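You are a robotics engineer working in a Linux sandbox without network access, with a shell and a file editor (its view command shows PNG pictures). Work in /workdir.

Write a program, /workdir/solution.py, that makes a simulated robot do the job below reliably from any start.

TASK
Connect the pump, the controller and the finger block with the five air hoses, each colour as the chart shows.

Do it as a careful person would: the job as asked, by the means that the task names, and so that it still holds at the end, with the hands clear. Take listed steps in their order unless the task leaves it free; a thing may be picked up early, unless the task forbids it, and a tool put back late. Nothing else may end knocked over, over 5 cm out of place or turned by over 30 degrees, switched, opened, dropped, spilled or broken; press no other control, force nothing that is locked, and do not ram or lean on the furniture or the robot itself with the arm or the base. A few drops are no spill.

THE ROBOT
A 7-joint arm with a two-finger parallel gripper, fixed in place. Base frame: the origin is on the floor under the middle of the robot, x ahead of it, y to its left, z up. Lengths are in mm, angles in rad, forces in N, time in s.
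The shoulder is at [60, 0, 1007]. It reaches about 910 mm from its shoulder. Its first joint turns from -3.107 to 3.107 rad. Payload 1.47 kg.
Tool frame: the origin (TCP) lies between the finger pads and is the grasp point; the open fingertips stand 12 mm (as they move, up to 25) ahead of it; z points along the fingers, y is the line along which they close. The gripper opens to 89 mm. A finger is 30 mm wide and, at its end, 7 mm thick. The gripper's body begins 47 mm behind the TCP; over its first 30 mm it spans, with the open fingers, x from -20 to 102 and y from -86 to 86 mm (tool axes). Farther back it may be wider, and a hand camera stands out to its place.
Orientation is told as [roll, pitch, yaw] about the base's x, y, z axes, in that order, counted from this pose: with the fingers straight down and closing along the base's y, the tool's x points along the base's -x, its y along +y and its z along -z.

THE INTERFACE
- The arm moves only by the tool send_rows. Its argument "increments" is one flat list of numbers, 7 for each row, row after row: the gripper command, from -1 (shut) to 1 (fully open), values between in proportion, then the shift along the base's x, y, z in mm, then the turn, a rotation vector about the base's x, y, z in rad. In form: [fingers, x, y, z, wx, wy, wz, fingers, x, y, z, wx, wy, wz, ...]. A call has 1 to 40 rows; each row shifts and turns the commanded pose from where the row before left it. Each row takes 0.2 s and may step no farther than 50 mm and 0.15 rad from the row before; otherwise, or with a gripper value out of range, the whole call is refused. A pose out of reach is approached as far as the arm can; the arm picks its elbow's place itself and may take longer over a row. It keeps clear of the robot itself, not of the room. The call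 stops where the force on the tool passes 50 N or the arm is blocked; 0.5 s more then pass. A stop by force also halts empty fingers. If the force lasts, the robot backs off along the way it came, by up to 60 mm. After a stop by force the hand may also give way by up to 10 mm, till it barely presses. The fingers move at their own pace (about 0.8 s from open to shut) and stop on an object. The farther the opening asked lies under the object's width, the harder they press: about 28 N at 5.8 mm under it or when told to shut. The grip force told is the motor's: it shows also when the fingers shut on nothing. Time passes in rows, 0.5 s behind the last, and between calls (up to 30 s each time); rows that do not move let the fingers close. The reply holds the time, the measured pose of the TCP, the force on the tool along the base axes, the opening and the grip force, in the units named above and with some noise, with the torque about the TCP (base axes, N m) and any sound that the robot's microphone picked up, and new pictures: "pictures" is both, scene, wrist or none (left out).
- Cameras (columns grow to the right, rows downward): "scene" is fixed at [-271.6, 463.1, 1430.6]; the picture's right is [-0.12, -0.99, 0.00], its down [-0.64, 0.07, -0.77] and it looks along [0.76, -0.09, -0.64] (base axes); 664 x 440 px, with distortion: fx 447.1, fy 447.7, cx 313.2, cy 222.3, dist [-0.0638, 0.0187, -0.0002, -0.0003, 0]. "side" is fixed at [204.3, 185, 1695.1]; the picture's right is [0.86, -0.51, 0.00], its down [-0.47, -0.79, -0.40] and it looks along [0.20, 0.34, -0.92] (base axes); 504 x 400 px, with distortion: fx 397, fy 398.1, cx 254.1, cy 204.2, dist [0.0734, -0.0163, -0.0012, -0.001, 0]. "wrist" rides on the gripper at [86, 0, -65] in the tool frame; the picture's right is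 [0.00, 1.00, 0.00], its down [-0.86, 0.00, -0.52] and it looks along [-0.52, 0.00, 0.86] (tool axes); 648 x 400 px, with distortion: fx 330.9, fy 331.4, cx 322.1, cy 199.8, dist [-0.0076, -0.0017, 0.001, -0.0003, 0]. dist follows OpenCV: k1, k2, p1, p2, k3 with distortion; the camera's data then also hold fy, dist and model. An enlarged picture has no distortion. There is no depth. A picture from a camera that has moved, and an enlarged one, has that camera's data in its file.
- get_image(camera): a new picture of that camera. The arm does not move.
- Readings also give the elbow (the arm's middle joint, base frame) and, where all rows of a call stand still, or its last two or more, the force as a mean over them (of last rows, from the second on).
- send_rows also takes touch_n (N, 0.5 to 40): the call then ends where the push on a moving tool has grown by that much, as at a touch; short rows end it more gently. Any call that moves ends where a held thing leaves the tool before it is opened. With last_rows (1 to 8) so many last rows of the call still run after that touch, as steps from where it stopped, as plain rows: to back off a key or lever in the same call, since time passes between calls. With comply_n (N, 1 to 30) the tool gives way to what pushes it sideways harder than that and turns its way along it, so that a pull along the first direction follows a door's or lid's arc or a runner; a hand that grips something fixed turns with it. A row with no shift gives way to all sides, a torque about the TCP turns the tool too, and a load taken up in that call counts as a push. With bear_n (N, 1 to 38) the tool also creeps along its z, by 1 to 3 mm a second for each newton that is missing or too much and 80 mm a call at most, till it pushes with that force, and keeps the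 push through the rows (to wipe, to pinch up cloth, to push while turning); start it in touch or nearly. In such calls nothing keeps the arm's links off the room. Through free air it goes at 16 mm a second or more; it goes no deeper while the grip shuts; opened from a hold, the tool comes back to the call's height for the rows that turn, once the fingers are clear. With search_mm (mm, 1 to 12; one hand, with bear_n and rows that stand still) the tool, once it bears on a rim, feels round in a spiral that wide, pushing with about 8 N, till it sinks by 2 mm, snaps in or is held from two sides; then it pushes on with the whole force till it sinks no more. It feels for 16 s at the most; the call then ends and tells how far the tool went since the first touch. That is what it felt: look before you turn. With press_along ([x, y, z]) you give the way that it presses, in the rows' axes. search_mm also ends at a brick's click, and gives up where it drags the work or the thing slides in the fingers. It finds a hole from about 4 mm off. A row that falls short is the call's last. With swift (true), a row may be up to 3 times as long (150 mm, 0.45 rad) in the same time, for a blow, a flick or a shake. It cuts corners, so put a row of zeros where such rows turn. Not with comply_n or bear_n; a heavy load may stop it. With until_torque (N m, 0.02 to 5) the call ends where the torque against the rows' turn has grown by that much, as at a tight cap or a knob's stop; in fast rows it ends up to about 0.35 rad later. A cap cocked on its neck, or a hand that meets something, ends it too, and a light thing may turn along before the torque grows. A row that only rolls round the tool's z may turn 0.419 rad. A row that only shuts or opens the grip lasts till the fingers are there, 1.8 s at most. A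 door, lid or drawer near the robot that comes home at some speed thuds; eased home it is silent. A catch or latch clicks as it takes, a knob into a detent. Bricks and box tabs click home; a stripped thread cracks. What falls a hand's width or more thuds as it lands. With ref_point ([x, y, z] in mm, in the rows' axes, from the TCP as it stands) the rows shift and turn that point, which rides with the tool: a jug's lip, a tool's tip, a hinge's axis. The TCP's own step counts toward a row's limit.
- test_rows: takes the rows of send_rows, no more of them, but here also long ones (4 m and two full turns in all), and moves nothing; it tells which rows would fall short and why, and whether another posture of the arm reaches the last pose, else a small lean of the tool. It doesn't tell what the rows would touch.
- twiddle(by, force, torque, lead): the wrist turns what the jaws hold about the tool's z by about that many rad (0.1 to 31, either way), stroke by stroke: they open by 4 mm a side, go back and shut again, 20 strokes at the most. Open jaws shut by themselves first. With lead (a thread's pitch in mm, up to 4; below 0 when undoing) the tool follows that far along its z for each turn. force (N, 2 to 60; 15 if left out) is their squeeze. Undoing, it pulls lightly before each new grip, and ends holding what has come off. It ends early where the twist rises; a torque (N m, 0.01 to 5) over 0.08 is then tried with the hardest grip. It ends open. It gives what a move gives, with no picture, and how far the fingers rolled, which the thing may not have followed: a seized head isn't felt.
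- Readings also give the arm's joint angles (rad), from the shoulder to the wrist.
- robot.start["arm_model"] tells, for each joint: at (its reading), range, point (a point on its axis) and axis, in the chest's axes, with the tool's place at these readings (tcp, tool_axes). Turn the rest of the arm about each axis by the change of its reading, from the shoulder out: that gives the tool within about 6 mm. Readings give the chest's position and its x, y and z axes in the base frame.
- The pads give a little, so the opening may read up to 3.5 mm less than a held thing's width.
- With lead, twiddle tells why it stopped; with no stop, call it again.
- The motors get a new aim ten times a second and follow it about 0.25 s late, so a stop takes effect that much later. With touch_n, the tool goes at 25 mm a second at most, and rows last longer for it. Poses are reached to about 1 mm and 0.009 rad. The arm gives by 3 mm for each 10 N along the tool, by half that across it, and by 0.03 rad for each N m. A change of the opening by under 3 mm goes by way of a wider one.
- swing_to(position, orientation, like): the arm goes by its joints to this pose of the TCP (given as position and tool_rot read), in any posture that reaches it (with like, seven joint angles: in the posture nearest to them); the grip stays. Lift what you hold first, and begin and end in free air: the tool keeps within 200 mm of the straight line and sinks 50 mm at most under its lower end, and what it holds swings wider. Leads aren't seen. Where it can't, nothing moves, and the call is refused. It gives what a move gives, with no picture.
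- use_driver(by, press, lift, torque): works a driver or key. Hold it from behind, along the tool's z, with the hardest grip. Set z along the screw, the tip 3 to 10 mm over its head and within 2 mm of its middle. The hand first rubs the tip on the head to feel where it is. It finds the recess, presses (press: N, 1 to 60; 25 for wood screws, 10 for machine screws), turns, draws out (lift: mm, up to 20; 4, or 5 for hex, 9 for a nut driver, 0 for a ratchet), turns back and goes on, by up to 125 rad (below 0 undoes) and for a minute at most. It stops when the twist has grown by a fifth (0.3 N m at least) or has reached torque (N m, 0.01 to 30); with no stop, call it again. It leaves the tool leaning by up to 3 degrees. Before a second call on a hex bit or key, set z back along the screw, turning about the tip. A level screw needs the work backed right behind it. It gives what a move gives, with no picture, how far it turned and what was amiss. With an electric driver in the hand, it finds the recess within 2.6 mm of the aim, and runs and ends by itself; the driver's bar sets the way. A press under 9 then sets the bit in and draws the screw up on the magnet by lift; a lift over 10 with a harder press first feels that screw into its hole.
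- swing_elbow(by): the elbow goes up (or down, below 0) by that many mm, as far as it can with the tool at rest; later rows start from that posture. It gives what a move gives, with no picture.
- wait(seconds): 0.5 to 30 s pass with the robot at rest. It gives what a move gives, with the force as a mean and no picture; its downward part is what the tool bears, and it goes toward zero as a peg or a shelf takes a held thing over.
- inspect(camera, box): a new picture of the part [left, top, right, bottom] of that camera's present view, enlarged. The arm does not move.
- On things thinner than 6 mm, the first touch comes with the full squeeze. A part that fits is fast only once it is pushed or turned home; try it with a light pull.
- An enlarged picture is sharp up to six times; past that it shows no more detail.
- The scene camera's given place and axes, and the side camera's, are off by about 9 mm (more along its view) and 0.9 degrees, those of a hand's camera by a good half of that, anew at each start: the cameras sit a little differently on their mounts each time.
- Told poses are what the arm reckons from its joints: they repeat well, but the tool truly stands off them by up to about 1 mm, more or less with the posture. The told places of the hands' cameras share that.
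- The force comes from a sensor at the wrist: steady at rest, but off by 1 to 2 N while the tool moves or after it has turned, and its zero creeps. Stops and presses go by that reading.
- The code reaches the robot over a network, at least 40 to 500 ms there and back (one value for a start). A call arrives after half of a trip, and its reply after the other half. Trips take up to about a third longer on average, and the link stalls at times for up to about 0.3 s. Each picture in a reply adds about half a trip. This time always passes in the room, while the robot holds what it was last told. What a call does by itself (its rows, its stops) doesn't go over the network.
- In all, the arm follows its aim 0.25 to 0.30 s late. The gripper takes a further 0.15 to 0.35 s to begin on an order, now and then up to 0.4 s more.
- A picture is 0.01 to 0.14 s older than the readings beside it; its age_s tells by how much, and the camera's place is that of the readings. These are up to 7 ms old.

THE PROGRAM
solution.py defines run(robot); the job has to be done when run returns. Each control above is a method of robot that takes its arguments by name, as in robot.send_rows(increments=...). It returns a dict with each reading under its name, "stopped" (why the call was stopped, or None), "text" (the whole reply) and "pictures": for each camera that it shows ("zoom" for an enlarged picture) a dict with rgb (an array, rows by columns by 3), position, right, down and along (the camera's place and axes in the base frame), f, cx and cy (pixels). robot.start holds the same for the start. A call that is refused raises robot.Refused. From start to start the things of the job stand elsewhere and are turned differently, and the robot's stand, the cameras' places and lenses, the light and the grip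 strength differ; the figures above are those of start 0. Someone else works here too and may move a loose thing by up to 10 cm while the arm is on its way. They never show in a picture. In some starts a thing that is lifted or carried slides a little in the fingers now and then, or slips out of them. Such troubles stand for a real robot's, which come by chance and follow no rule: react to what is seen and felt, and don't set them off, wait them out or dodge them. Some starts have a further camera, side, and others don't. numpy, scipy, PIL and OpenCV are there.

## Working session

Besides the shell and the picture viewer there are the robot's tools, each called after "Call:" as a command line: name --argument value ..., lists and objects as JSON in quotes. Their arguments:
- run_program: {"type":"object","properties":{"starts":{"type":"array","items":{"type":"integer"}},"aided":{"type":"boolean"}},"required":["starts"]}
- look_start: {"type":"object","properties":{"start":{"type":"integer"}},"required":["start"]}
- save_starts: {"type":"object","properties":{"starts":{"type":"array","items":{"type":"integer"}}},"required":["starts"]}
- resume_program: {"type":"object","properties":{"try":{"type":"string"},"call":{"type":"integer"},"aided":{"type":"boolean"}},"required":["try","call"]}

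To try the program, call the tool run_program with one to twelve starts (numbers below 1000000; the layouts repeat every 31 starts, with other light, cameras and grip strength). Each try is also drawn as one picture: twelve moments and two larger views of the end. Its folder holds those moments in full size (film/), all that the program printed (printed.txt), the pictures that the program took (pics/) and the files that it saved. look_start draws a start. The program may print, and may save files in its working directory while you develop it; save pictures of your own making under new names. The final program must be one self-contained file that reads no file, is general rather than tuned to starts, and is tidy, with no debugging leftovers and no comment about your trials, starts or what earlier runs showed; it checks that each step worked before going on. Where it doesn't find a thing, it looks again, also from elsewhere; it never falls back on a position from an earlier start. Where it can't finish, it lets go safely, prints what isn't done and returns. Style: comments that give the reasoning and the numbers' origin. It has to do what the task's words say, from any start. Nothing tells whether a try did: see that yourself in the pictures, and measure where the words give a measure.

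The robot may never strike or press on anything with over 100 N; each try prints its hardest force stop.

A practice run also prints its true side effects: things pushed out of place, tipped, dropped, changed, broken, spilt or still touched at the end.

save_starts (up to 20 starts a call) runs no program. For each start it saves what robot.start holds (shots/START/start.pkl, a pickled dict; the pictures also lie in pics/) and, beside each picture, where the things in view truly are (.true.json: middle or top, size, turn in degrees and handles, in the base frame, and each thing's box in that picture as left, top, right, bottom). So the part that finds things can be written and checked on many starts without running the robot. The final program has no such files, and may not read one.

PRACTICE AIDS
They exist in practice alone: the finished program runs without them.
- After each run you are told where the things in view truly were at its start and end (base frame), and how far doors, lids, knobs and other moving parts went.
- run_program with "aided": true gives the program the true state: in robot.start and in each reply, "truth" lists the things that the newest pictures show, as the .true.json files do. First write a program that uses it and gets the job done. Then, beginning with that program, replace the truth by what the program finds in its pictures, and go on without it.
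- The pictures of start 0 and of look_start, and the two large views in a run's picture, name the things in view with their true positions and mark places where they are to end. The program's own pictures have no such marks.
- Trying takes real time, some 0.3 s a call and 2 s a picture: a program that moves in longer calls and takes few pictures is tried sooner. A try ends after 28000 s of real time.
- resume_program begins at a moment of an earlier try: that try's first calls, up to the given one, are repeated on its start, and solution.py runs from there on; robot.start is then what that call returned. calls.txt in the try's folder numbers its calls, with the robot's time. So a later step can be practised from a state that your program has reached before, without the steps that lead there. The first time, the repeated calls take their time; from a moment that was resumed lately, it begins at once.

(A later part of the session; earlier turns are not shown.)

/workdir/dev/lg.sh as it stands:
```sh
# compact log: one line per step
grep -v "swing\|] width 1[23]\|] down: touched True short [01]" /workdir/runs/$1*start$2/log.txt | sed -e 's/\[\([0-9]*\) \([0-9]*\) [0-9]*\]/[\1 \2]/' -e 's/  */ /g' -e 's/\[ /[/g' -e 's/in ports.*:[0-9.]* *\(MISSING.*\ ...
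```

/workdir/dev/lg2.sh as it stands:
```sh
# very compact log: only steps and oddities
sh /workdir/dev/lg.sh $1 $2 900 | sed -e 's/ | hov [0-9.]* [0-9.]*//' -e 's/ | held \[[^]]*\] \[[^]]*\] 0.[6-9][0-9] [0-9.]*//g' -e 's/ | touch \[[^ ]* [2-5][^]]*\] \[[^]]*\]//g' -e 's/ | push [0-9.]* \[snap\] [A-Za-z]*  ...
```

```bash
cd /workdir; sh dev/lg2.sh 025 114 all | cut -c1-220 | head -300
```

```text
[16 40] r251,-117,10°:0.89 r167,-114,15°^11:0.21 g284,-47,-11°:0.10 g215,-41,4°:0.10 b445,-104,24°:0.10 b487,-85,23°:0.10 w336,-25,-15°:0.13 w368,-35,-15°:0.13 y122,-49,6°:0.14 y168,-44,6°:0.13
[16 40] == yellow 122 -> VAC OK
[34 94] r251,-117,10°:0.87 r163,-114,17°^10:0.42 g215,-42,4°:0.11 g284,-47,-10°:0.10 b487,-85,24°:0.10 b445,-104,24°:0.11 w336,-24,-15°:0.11 w368,-35,-15°:0.13 y184,-45,-10°:0.13
[34 94] == red 163 -> AIR | short 1.1 bite 7.0 [0.2 -0.1 1.1] OK
[53 151] r259,-87,-27°:0.41 g287,-48,-23°:0.34 g221,-28,-16°:0.61 b445,-104,24°:0.10 b487,-85,23°:0.11 w344,-27,-30°:0.24 w367,-57,-35°:0.10 y190,-40,-26°:0.30
[53 151] == red 259 -> P OK
[73 210] g277,-48,-42°:0.10 g227,-20,-33°:inf b445,-104,23°:0.11 b487,-85,24°:0.10 w353,-75,-59°:0.11 w339,-45,-57°:0.55 y190,-40,-27°:0.29
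[73 210] == yellow 190 -> V OK
[94 269] g276,-49,-38°:0.13 g227,-20,-33°:0.30 b445,-104,24°:0.10 b487,-85,23°:0.10 w341,-46,-62°:0.52 w353,-76,-60°:0.25
[94 269] == white 353 -> A OK
[115 327] g227,-19,-33°:0.42 g283,-26,-29°:0.52 b445,-104,24°:0.13 b487,-86,24°:0.10 w379,-12,-72°:inf
[115 327] == park green 227 -> [100. -45. 6.] -0.0 | ports MISSING 1
[130 374] == drag green by [-23. -19. 0.] at [151. -75. 39.] cost 0.89 | short 1.5 bite 7.0 [-0. 1.3 1.5] | width 4.0 | ports MISSING 1
[146 424] g288,-20,-22°^10:0.30 b445,-104,24°:0.11 b487,-86,24°:0.10 w354,-3,-73°:inf
[146 424] == drag white by [-30. -1. 0.] at [229. -52. 6.] cost 1.23 | width 4.3 | ports MISSING 1
[164 479] g290,-21,-20°^15:0.26 b445,-104,24°:0.10 b487,-86,23°:0.10 w326,-8,-86°:inf
[164 479] == green 290 -> 2 | touch [0.1 1.7 -0.3] [-0.6 -0.6 1.1] OK | ports MISSING 1 | ports MISSING 1
[190 551] == drag green by [-19. -23. 0.] at [145. -67. 39.] cost 0.67 | width 6.5 | ports MISSING 1
[203 591] b487,-85,24°:0.10 b445,-104,24°:0.10 w330,-7,-83°:inf
[203 591] == blue 445 -> 1 OK | ports MISSING 1 | ports MISSING 1
[229 661] b484,-76,-50°:0.10 w330,-6,-83°:inf
[229 661] == blue 484 -> B OK | ports MISSING 1 | ports MISSING 1
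[259 742] w330,-6,-83°:inf
[259 742] == drag white by [-100. -3. 0.] at [199. -59. 6.] cost 1.68 | width 4.3 | ports MISSING 1
[290 833] w320,-7,-83°:inf | ports MISSING 1
[297 853] == drag green by [-17. -24. 0.] at [143. -65. 39.] cost 0.99 | short 4.2 bite 7.0 [0.3 1. 4.2] | width 2.5 | ports MISSING 1
[312 895] w324,-7,-84°:inf
[312 895] == drag white by [-74. -30. 0.] at [192. -60. 6.] cost 1.55 | blocked on the way down [190.7 -60.5 42.5] | ports MISSING 1
[322 928] == drag green by [-22. -20. 0.] at [155. -79. 32.] cost 1.12 | width 4.3 | ports MISSING 1
[338 972] w327,-8,-87°:inf
[338 972] == drag white by [-80. -4. 0.] at [192. -65. 6.] cost 1.73 | width 4.3 | ports MISSING 1
[356 1023] == drag green by [-22. -20. 0.] at [157. -83. 32.] cost 1.01 | width 5.0 | ports MISSING 1
[373 1072] w333,-7,-81°:inf
[373 1072] == drag white by [-100. -4. 0.] at [195. -63. 10.] cost 2.00 | width 4.3 | ports MISSING 1
[390 1126] == drag green by [9. -100. 0.] at [135. -59. 39.] cost 1.61 | short 6.1 bite 7.0 [0.7 0. 6.1] | ports MISSING 1
[401 1157] w316,-10,-65°:inf
[401 1157] == drag white by [25. -97. 0.] at [197. -64. 2.] cost 3.09 | width 4.3 | ports MISSING 1
[420 1210] == drag green by [-144. -40. 0.] at [156. -86. 32.] cost 2.14 | width 5.8 | ports MISSING 1
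[436 1257] w302,-54,-57°:0.15
[436 1257] == white 302 -> 3 OK | ports MISSING 1 | ports MISSING 1
[464 1333] == drag green by [-100. -75. 0.] at [184. -119. 19.] cost 1.74 | width 4.0 | ports MISSING 1 | ports MISSING 1
[489 1410] == drag green by [-30. -4. 0.] at [143. -110. 19.] cost 0.55 | short -1.0 bite 7.0 [0.8 0.6 -1. ] | width 4.7 | ports MISSING 1 | ports MISSING 1
[513 1477] == drag green by [-111. -58. 0.] at [130. -119. 19.] cost 1.45 | width 4.0 | HEARD thud
[531 1531] g-59,-187,47°^10:0.10
[531 1531] == green -59 -> C | slid -0.537989140472964 4.574665030306546 | ports MISSING 1
[548 1585] == drag green by [19. -98. 0.] at [453. -88. 14.] cost 1.34 | ports MISSING 1 | ports MISSING 1
[569 1649] == drag green by [-91. -40. 0.] at [391. -116. 25.] cost 1.18 | width 3.6 | ports MISSING 1
[592 1722] g364,-125,-87°^18:0.63
[592 1722] == green 364 -> C-0.30 | held [2.14 1.01 12.45] [-0. -0.312 0.017] 0.47 0.95 | slid 0.102015835284222 2.9877925605129487 | ports MISSING 1 | ports MISSING 1
[615 1785] == drag green by [-14. -99. 0.] at [380. -113. 25.] cost 1.50 | width 4.0
[631 1832] g439,-152,-69°^11:0.12
[631 1832] == green 439 -> C | held [7.48 0.95 -2.52] [-0. 0.332 -0.03 ] 0.41 0.93 | slid -0.5414322738392381 12.286862155967302
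[648 1880] g464,-99,-38°^10:0.24
[648 1880] == green 464 -> C | slid -0.5937977552688285 4.393423009451915 | ports MISSING 1
[672 1950] g460,-89,-35°^10:0.61
[672 1950] == green 460 -> C | short 1.3 bite 7.0 [-0.2 0.8 1.3] | slid -0.5873907773187836 -0.17037156887743876
[692 2009] g462,-89,-36°^11:0.38
[692 2009] == green 462 -> C | slid -0.5895907458656597 0.13878504464240216
[709 2057] g467,-107,-47°^11:0.18
[709 2057] == green 467 -> C | slid -0.5995801154885155 4.078783836813756
[729 2112] g461,-90,-36°^11:0.58
[729 2112] == green 461 -> C | slid -0.6001905926444255 -1.7097819781142594 | ports MISSING 1
[747 2164] == drag green by [-105. -68. 0.] at [368. -155. 19.] cost 1.39 | width 4.0
[764 2219] g380,-208,-96°^12:0.53
[764 2219] == green 380 -> C | slid -0.6313806446287856 5.53646697187731
[783 2274] g458,-104,-38°^10:0.29
[783 2274] == green 458 -> C | end
```

```bash
cd /workdir; wc -l dev/src/*; cat dev/src/g_job.py
```

```text
  312 dev/src/a_base.py
  106 dev/src/b_ports.py
   56 dev/src/c_chart.py
  222 dev/src/d_plugs.py
  352 dev/src/e_grasp.py
   82 dev/src/f_hand.py
  432 dev/src/g_job.py
   54 dev/src/y_dev.py
 1616 total


# ---------------------------------------------------------------- the job

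CARRY_H = 80.0     # a carried plug's axis: the fingertips then pass 20 mm over the seated plugs
HOVER_H = 100.0    # the fingertips are then 25 mm over the seated plugs
AWKWARD = 1.0      # a grasp that costs more has a hose in its way
STAND_OFF = 22.0   # a nozzle this far from its port leaves the port's ring in full view


class Job:
    def __init__(self, robot):
        self.arm = Arm(robot)
        self.calibration = self.bench = self.chart = None
        self.clicked = set()    # ports whose plugs clicked in and stood a pull
        self.failed = []        # grasps that did not work
        self.presses = collections.Counter()    # of each port: how often its plug was found standing out
        self.moves = collections.Counter()    # of each colour: how often its plugs were moved aside since the last click

    # -------- moving and looking in the bench frame

    def in_base(self, place, axes):
        return self.bench.to_base(place), self.bench.axes @ axes

    def tool(self):
        """The tool's measured place and axes in the bench frame."""
        return self.bench.from_base(self.arm.place), self.bench.axes.T @ self.arm.axes

    def move(self, place, axes, via=(), **options):
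        return self.arm.move(*self.in_base(place, axes), via=[self.in_base(*pose) for pose in via], **options)

    def shift(self, by, **options):
        return self.arm.move(self.arm.aim + self.bench.axes @ np.asarray(by, float), **options)

    def look_down(self, u, f):
        """A picture of the bench round (u, f) from 290 mm up, with the hand turned a little if that saves a swing."""
        arm, end = self.arm, np.sign(self.arm.joints[6])
        poses = [arm.camera_pose(self.bench.to_base([u, f, 290]) - 105 * heading_vector(yaw), yaw, 0.2)
                 for yaw in self.bench.heading + end * np.array([0, 0.15, 0.3, 0.45])]
        pose = next((pose for pose in poses if arm.kinematics.posture(pose, end)[0] < 140), poses[0])
        arm.travel(pose, opening=FULL_OPEN, rest=1, picture=True)
        return arm.shot()

    def sights(self, shots):
        """Sort pictures by colour, after learning from the ports in them how the arm errs in these postures."""
        for shot in shots:
            self.calibration.add(shot, 12)
        self.calibration.fit()
        self.bench = self.calibration.bench
        self.arm.correct(self.calibration.errors)
        return [Sight(shot.view(self.arm.errors), self.bench) for shot in shots]

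    # -------- finding the boxes and reading the chart

    def find_bench(self):
        """Sweep the hand camera over the bench till the row of ports shows, then measure it from five sides."""
        arm = self.arm
        for reach, azimuth in itertools.product((310, 220, 400), np.radians([45, 5, 25, 65, 85, -20, -45])):
            eye = arm.kinematics.shoulder + reach * heading_vector(azimuth) + 80 * UP
            arm.travel(arm.camera_pose(eye, azimuth - 0.15, -0.1), opening=FULL_OPEN, rest=1, picture=True)
            rough = find_row(arm.shot().told)
            if rough is None:
                continue
            arm.free_height = rough.origin[2] + 200    # the soft fingers are 180 mm high
            self.calibration, good = Calibration(rough), 0
            # Turning the hand between the pictures tells the camera's seat apart from the ports' places.
            for eye, yaw, pitch, roll in (((100, -230, 230), 0.0, -0.3, 0.0), ((60, -170, 200), -0.55, 0.0, 0.0),
                                          ((250, -190, 220), -0.15, 0.0, 0.3), ((400, -170, 200), -0.35, -0.05, 0.0),
                                          ((300, -220, 200), -0.45, -0.45, 0.0)):
                arm.travel(arm.camera_pose(rough.to_base(eye), rough.heading + yaw, pitch, roll), rest=2, picture=True)
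                good += self.calibration.add(arm.shot(), 25) >= 3
            if good >= 4:
                self.calibration.fit()
                if self.calibration.miss < 2:
                    self.bench = self.calibration.bench
                    return
        raise GiveUp("the row of ports was not found")

    def find_chart(self):
        """The chart stands behind the controller."""
        for u, f, height, pitch in ((290, -230, 330, -0.9), (230, -230, 330, -0.95), (350, -200, 300, -1.0),
                                    (290, -150, 340, -0.8), (150, -230, 330, -0.9)):
            self.arm.travel(self.arm.camera_pose(self.bench.to_base([u, f, height]), self.bench.heading - 0.1, pitch),
                            rest=1, picture=True)
            self.chart = read_chart(self.arm.shot().told)
            if self.chart:
                return
        raise GiveUp("the chart could not be read")

    def survey(self, again=0):
        """Look along the whole row; when looking again, from other places. Gives the scene and the filled ports."""
        stops = np.linspace(-10, 490, 4) if not again else np.linspace(-120, 540, 6) + 25 * (again % 3 - 1)
        if self.tool()[0][0] > stops.mean():
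            stops = stops[::-1]
        sights = self.sights([self.look_down(u, (-100, -150, -70)[again % 3]) for u in stops])
        depths = {port: depth_in_port(sights, self.chart[port], port) for port in range(10)}
        depths = {port: depth for port, depth in depths.items() if depth is not None}
        return Scene(sights, self.chart, depths), depths

    # -------- gripping and letting go

    def port_pose(self, port, depth):
        """The tool's pose for a plug held as planned, with its nozzle so deep in a port."""
        lying = Grasp(np.array([PORT_U[port], depth - NOZZLE[1], BARREL[2]]), plug_axes(0.0), LEAN, GRIP_AT, 0, 22)
        return lying.place + (PORT_H - BARREL[2]) * UP, lying.axes

    def route(self, grasp, onward):
        """The poses over a grasp, at it and onward, in the base frame."""
        poses = (np.r_[grasp.place[:2], HOVER_H], grasp.axes), (grasp.place, grasp.axes), *onward
        return [self.in_base(*pose) for pose in poses]

    def in_reach(self, grasps, onward):
        """The first of the grasps from which the wrist can turn on to the onward poses, if it is not much worse."""
        return next((grasp for grasp in grasps if grasp.cost < grasps[0].cost + 0.7
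                     and self.arm.kinematics.best_end(self.route(grasp, onward), self.arm.joints)), None)

    def hover(self, grasp, onward):
        """Go over a grasp, in a posture that also reaches the onward poses. Gives the view from there, or None."""
        over = np.r_[grasp.place[:2], HOVER_H]
        if self.arm.prepare(self.route(grasp, onward)) and self.move(
                over, grasp.axes, via=[(over + 40 * UP, grasp.axes)], opening=grasp.opening, rest=2, picture=True):
            return self.sights([self.arm.shot()])[0]
        log("no hover")
        return None

    def grip(self, grasp, width):
        """Go down from over a grasp and shut the fingers. True if they hold a thing of this width."""
        if not self.move(grasp.place + 10 * UP, grasp.axes, step=5, touch_n=8):
            log("blocked on the way down", self.tool()[0].round(1))
            return False
        # Feel for the bench: that sets the fingertips' height better than the pictures do.
        touched = not self.move(grasp.place - 3.5 * (grasp.tip_height < 2) * UP, grasp.axes, step=1.2, touch_n=3)
        short = self.tool()[0][2] - grasp.place[2]
        log("down: touched", touched, "short %.1f bite %.1f" % (short, grasp.bite), (self.tool()[0] - grasp.place).round(1))
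        if touched and short > max(grasp.bite - 1.5, 1.5):    # they stand on something
            return False
        if touched:
            self.shift((0.8 + 0.1 * max(grasp.opening - 26, 0)) * UP)    # fingers grow longer as they shut
        self.arm.move(opening=0, rest=2)
        log("width", self.arm.width)
        return abs(self.arm.width - width + 0.3) < 1.3

    def pick(self, plug, grasp, onward):
        """Grip a plug by its barrel, if it still lies where it was seen."""
        sight = self.hover(grasp, onward)
        if sight:
            seen = fit_plug(plug, [sight], [sight.layers(plug.colour)], height_known=True)
            log("hover", (seen.middle - plug.middle).round(1), round(seen.heading - plug.heading, 2), "score %.2f %.2f" % (plug.score, seen.score))
            # A bare bench scores -1; a white plug in the hand's shade may score as little as -0.3.
            if (seen.score > -0.45 and np.linalg.norm(seen.middle - plug.middle) < 4
                    and abs(wrap(seen.heading - plug.heading)) < 0.15 and self.grip(grasp, 2 * BARREL[2])):
                return True
        self.failed.append(grasp)
        self.withdraw(grasp.opening)
        return False

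    def carry(self, place, axes):
        """Lift the held plug over the others, draw it back from the boxes, and take it to a pose."""
        here, here_axes = self.tool()
        height = self.port_pose(0, 0)[0][2] + CARRY_H - PORT_H
        clear = np.array([here[0], min(here[1], -55), height])
        over = np.r_[place[:2], height], axes
        return self.move(place, axes, via=[(np.r_[here[:2], height], here_axes), (clear, here_axes), over, over], step=25, rest=3)

    def lay_down(self, spot):
        """Lay the held plug on the bench."""
        pose = Grasp(spot.middle, spot.axes, LEAN, GRIP_AT, 0, 22)
        self.carry(pose.place + 45 * UP, pose.axes)
        self.shift((pose.place[2] + 1.5 - self.tool()[0][2]) * UP, step=3, touch_n=3)
        self.withdraw(22)

    def withdraw(self, opening):
        """Open a little, and rise straight up till the fingertips are over everything."""
        if self.arm.opening != opening:
            self.arm.move(opening=opening, rest=1)
        self.shift(max(125 - self.tool()[0][2], 0) * UP, step=20)

    def holding(self):
        return abs(self.arm.width - 2 * BARREL[2]) < 2

    # -------- plugging in

    def settle(self, place, axes):
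        """Go to a pose, and take out what the joints' friction leaves of the way across the port."""
        self.move(place, axes, rest=2)
        for _ in range(2):
            miss = (place - self.tool()[0]) * [1, 0, 1]
            if np.linalg.norm(miss) < 0.5:
                break
            self.shift(0.8 * miss, rest=2)

    def depth(self, tip):
        """How deep a point of the tool's frame stands in the boxes."""
        place, axes = self.tool()
        return (place + axes @ tip)[1]

    def push_home(self, tip):
        """Push the held plug on till it clicks, then try it with a light pull. Without the click it is only jammed."""
        arm = self.arm
        arm.heard = ""
        for force in (13, 18):    # the catch takes about 10 N, and the arm gives 0.4 mm for each N
            self.shift([0, SEATED_DEPTH + 1 + 0.4 * force - self.depth(tip), 0], step=1.5, touch_n=force)
            log("push: depth %.1f" % self.depth(tip), (self.bench.axes.T @ arm.force).round(1), arm.heard.split(), bool(arm.reply["stopped"]))
            if "snap" in arm.heard or not self.holding():
                break
        if "snap" not in arm.heard or not self.holding():
            return False
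        home = self.depth(tip)
        place, axes = self.tool()
        self.move(place - [0, 2, 0], axes, step=1.2, rest=3)
        log("pull %.1f N, back %.1f" % (arm.force @ self.bench.axes[:, 1], home - self.depth(tip)))
        fast = home - self.depth(tip) < 1.5
        self.move(*self.tool())
        return fast

    def plug_in(self, port, held, held_axes):
        """Put the held plug into a port. held and held_axes are its expected pose in the tool frame."""
        # After a miss, aim a little aside; the height is what the picture tells least well.
        for aside in ((0, 0, 0), (0, 0, 1.5), (0, 0, -1.5), (1.3, 0, 0), (-1.3, 0, 0)):
            if not self.holding():
                return False
            place, axes = self.tool()
            view = self.arm.zoom(self.bench.to_base(place + axes @ held + [0, 4, 3]), 3.2)
            view = view.seen_from(self.bench.origin, self.bench.axes)
            middle, plug, match = find_held_plug(view, place + axes @ held, axes @ held_axes)
            mouth, port_match = find_port(view, port)
            log("held", (plug.T @ (middle - place - axes @ held)).round(2), (plug.T @ turn_between(axes @ held_axes, plug)).round(3),
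                "%.2f" % match, "port", (mouth - [PORT_U[port], 0, PORT_H]).round(2), "%.2f" % port_match)
            keep("zoom", view=view, held=place + axes @ held, axes=axes @ held_axes, port=port, tool=(place, axes))
            held, held_axes = axes.T @ (middle - place), axes.T @ plug
            tip = held + NOZZLE[1] * held_axes[:, 0]
            level = np.arcsin(-held_axes[2, 0])    # the lean at which the plug is level
            upright = plug_axes(0.0) @ tool_axes(0, np.clip(level, MOST_LEAN, LEAST_LEAN), 0)
            fingers_short = (upright @ (tip - [-15, 0, FINGER_REACH]))[1] - SEATED_DEPTH
            if match < 0.45 or fingers_short < 0.5 or not MOST_LEAN - 0.05 < level < LEAST_LEAN + 0.08:
                log("slid", level, fingers_short)
                return False    # it has slid too far in the fingers
            if port_match < 0.5:
                mouth = np.array([PORT_U[port], 0, PORT_H])
            goal = mouth + aside - upright @ tip
            self.settle(goal - [0, 3.5, 0], upright)
            off = (self.tool()[0] + self.tool()[1] @ tip - mouth).round(1)
            self.shift([0, 9, 0], step=0.9, touch_n=5)
            log("aligned", off, "level %.2f" % level, "touch", (self.tool()[0] + self.tool()[1] @ tip - mouth).round(1), (self.bench.axes.T @ self.arm.force).round(1))
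            if self.depth(tip) > 1.5 and self.push_home(tip):
                return True
            if not self.move(goal - [0, STAND_OFF, 0], upright, step=4, touch_n=15):
                return False    # it sticks in the port, where the next survey finds it
            self.arm.move(rest=2)
        return False

    # -------- the steps to choose from

    def connect(self, scene, plug, grasps, port):
        """Pick a plug up and put it into a port."""
        log("== %s %.0f -> %s" % (COLOURS[plug.colour], plug.middle[0], PORT_NAMES[port]))
        onward = [self.port_pose(port, -STAND_OFF), self.port_pose(port, SEATED_DEPTH)]
        grasp = self.in_reach(grasps, onward)
        if not grasp:    # in front of its port its hose will point it the right way
            return self.park(scene, plug, grasps, near=np.array([PORT_U[port], -50, 0]))
        if self.pick(plug, grasp, onward):
            self.deliver(scene, plug, port, lambda: self.carry(*onward[0]))

    def deliver(self, scene, plug, port, bring):
        """Bring the plug that has just been gripped to its port and put it in, or else lay it down."""
        place, axes = self.tool()
        held = axes.T @ (plug.middle - place) * [1, 0, 1]
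        if bring() and self.plug_in(port, held, tool_axes(0, LEAN, 0).T):
            self.clicked.add(port)
            self.moves.clear()
        elif self.holding() and self.depth(held) < -NOZZLE[1] - 5:
            return self.lay_down(parking_place(scene, plug, self.chart, (), near=self.tool()[0]))
        self.withdraw(22)

    def grip_in_port(self, port, depth):
        """Grip a plug that sits so deep in its port, where it droops the more the less deep it is. Gives it, or None."""
        depth = min(depth, SEATED_DEPTH)
        droop = 0.2 * (1 - depth / SEATED_DEPTH)
        middle = [PORT_U[port], 0, PORT_H] + (depth - NOZZLE[1]) * plug_axes(0.0, droop)[:, 0]
        plug = Plug(self.chart[port], middle, 0.0, droop)
        grasp = Grasp(plug.middle, plug.axes, LEAN, GRIP_AT, 0, 22)
        if self.hover(grasp, []) and self.grip(grasp, 2 * BARREL[2]):
            return plug
        self.withdraw(22)
        return None

    def replug(self, scene, port, depth):
        """Draw out a plug that sits in its port without having clicked, and put it in anew: pushing it on would jam it."""
        log("== replug", PORT_NAMES[port], depth)

        def draw_out():
            # Friction alone holds a plug against 4 to 9 N; one that stands 12 N has clicked in unheard.
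            if self.shift([0, -depth - 4, 0], step=1.2, touch_n=12):
                return self.move(*self.port_pose(port, -STAND_OFF), step=8, rest=2)
            if self.holding():
                self.clicked.add(port)
            return False

        plug = self.grip_in_port(port, depth)
        if plug:
            self.deliver(scene, plug, port, draw_out)

    def all_home(self):
        """Look at each plug closely, as a tug on its hose may have drawn it out a little, and press such ones home."""
        gaps = {}
        for port in range(10)[::-1 if self.tool()[0][0] > PORT_U.mean() else 1]:
            self.look_down(PORT_U[port], -40)
            view = self.arm.zoom(self.bench.to_base(Plug.seated(0, port).middle), 6)
            gaps[port] = find_gap(view.seen_from(self.bench.origin, self.bench.axes), port)
            keep("gap", view=view.seen_from(self.bench.origin, self.bench.axes), port=port)
        short = [port for port, gap in gaps.items() if gap > 0.5]    # plugs that are home measure -0.8 to 0.1
        for port in short:
            log("== press", PORT_NAMES[port], gaps[port])
            self.presses[port] += 1
            if gaps[port] > 2.2 or self.presses[port] > 2:    # the catch has let go, or it jams
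                self.clicked.discard(port)
            elif self.grip_in_port(port, SEATED_DEPTH - gaps[port]):
                self.shift([0, gaps[port] + 6, 0], step=1.2, touch_n=13)
                self.withdraw(22)
        if any(self.presses[port] > 4 for port in short):
            raise GiveUp("a plug does not go all the way in")
        return not short

    def park(self, scene, plug, grasps, coming=(), near=None):
        """Move a plug to where it will be easier to get at, turned towards the boxes as far as the wrist allows."""
        for heading in np.array([0, 0.3, 0.6, 1.0]) * plug.heading:
            spot = parking_place(scene, plug, self.chart, coming, heading, near)
            pose = Grasp(spot.middle, spot.axes, LEAN, GRIP_AT, 0, 22)
            onward = [(pose.place, pose.axes), (np.r_[pose.place[:2], HOVER_H], pose.axes)]
            grasp = self.in_reach(grasps, onward)
            if grasp:
                break
        log("== park %s %.0f ->" % (COLOURS[plug.colour], plug.middle[0]), spot.middle.round(), round(heading, 2))
        self.moves[plug.colour] += 1
        if self.pick(plug, grasp or grasps[0], onward):
            self.lay_down(spot)

    def drag(self, scene, plugs, coming=(), worth=np.inf):
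        """Draw one of these plugs clear by its hose. False if there is no way that costs less than it is worth."""
        # Where one drag has not been enough, the next is longer.
        drags = [(best_drag(scene, plug, self.chart, coming, self.failed, min(30 * self.moves[plug.colour], 100)), plug.colour)
                 for plug in plugs]
        drags = [(*drag, colour) for drag, colour in drags if drag and drag[0] < worth]
        if not drags:
            return False
        cost, grasp, shift, colour = min(drags, key=lambda drag: drag[0])
        log("== drag %s by" % COLOURS[colour], shift.round(), "at", grasp.target.round(), "cost %.2f" % cost)
        sight = self.hover(grasp, [(grasp.place + shift, grasp.axes)])
        stretch = grasp.target + np.outer(np.linspace(-8, 8, 5), grasp.axes[:, 0] * [1, 1, 0])
        if sight and sight.view.sample(sight.colours, stretch)[:, colour].mean() > 0.3 and self.grip(grasp, 2 * HOSE_RADIUS):
            self.moves[colour] += 1
            self.shift(DRAG_LIFT * UP, step=8)
            self.shift(shift, step=3.5, touch_n=5)
            self.shift((5 - DRAG_LIFT - grasp.tip_height) * UP, step=3, touch_n=3)
        else:
            self.failed.append(grasp)
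        self.withdraw(13)
        return True

    def act(self, scene):
        """Do the one thing that brings the job on best."""
        grasps = {plug: barrel_grasps(scene, plug, self.failed) for plug in scene.loose}
        costs = {plug: found[0].cost if found else np.inf for plug, found in grasps.items()}
        log(" ".join("%s%.0f,%.0f,%.0f°%s:%.2f" % (COLOURS[p.colour][0], *p.middle[:2], np.degrees(p.heading), "^%.0f" % p.middle[2] if p.middle[2] > 9 else "", g) for p, g in costs.items()))
        keep("draw", scene=scene, grasps=[g[0] for g in grasps.values() if g])

        # Free the plugs that no other step would free, before more hoses come to lie over them.
        stuck = [plug for plug in scene.loose if costs[plug] > AWKWARD
                 and (costs[plug] == np.inf or any(covering(plug, port) > 0.3 for port in self.clicked))
                 and not any(crowds(other, plug) and costs[other] <= AWKWARD for other in scene.loose)]
        if self.drag(scene, stuck, worth=1.3):
            return
        plug, port = plan_order(scene, self.chart, self.clicked,
                                [min(costs[plug], 5) + 0.3 * max(self.moves[plug.colour] - 1, 0) for plug in scene.loose])
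        if costs[plug] > AWKWARD and self.drag(scene, [plug]) or not grasps[plug]:
            return
        for other in scene.loose:
            if other is not plug and covering(other, port) > 0.6 and self.moves[other.colour] < 2:
                if costs[other] <= AWKWARD:
                    return self.park(scene, other, grasps[other], [port])
                if not crowds(plug, other) and self.drag(scene, [other], [port], worth=2.0):
                    return
        self.connect(scene, plug, grasps[plug], port)

    def work(self):
        """Look, do one step, and look again, till all ten plugs have clicked and show in their ports."""
        self.find_bench()
        self.find_chart()
        keep("cal", bench=self.bench, seen=self.calibration.seen, chart=self.chart)
        fruitless = 0    # looks since the last plug went in
        for _ in range(120):
            scene, depths = self.survey(fruitless)
            missing = 10 - len(scene.loose) - len(depths)
            log("in ports", " ".join("%s:%.1f" % (PORT_NAMES[p], d) for p, d in depths.items()), "MISSING %d" % missing if missing else "")
            keep("scene", scene=scene, missing=missing, errors=self.arm.errors)
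            # A plug that does not show in its port has come out, if its colour has one plug too many otherwise.
            count = collections.Counter([plug.colour for plug in scene.loose] + [self.chart[port] for port in {*depths, *self.clicked}])
            self.clicked = {port for port in self.clicked if port in depths or count[self.chart[port]] <= 2}
            done, unsure = len(self.clicked), [port for port in depths if port not in self.clicked]
            if unsure:
                self.replug(scene, unsure[0], depths[unsure[0]])
            elif len(depths) == 10:
                if self.all_home():
                    return
            elif not missing:
                self.act(scene)
            elif fruitless:    # a look from other places has not found it either
                unseen = {self.chart[port] for port in self.clicked - set(depths)}
                lost = [end for end in scene.lost_ends() if end.colour not in unseen]
                # What lies loose may be what hides it, so go on with that in between.
                if (fruitless % 2 == 0 or not self.drag(scene, lost)) and scene.loose:
                    self.act(scene)
            fruitless = 0 if len(self.clicked) > done else fruitless + 1
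            if fruitless > 24:
                break
        raise GiveUp("no way was found to get the remaining plugs in")

    def clear_hand(self):
        """Let go of whatever is held, and rise over the boxes."""
        if self.bench is not None:
            self.withdraw(max(self.arm.opening, 22))
            self.shift(max(220 - self.tool()[0][2], 0) * UP)


def run(robot):
    job = Job(robot)
    try:
        job.work()
        print("All ten plugs are in their ports.")
    except (GiveUp, robot.Refused) as reason:
        print("Not done: %s. Not connected:" % reason, *(PORT_NAMES[port] for port in range(10) if port not in job.clicked))
    job.clear_hand()
```

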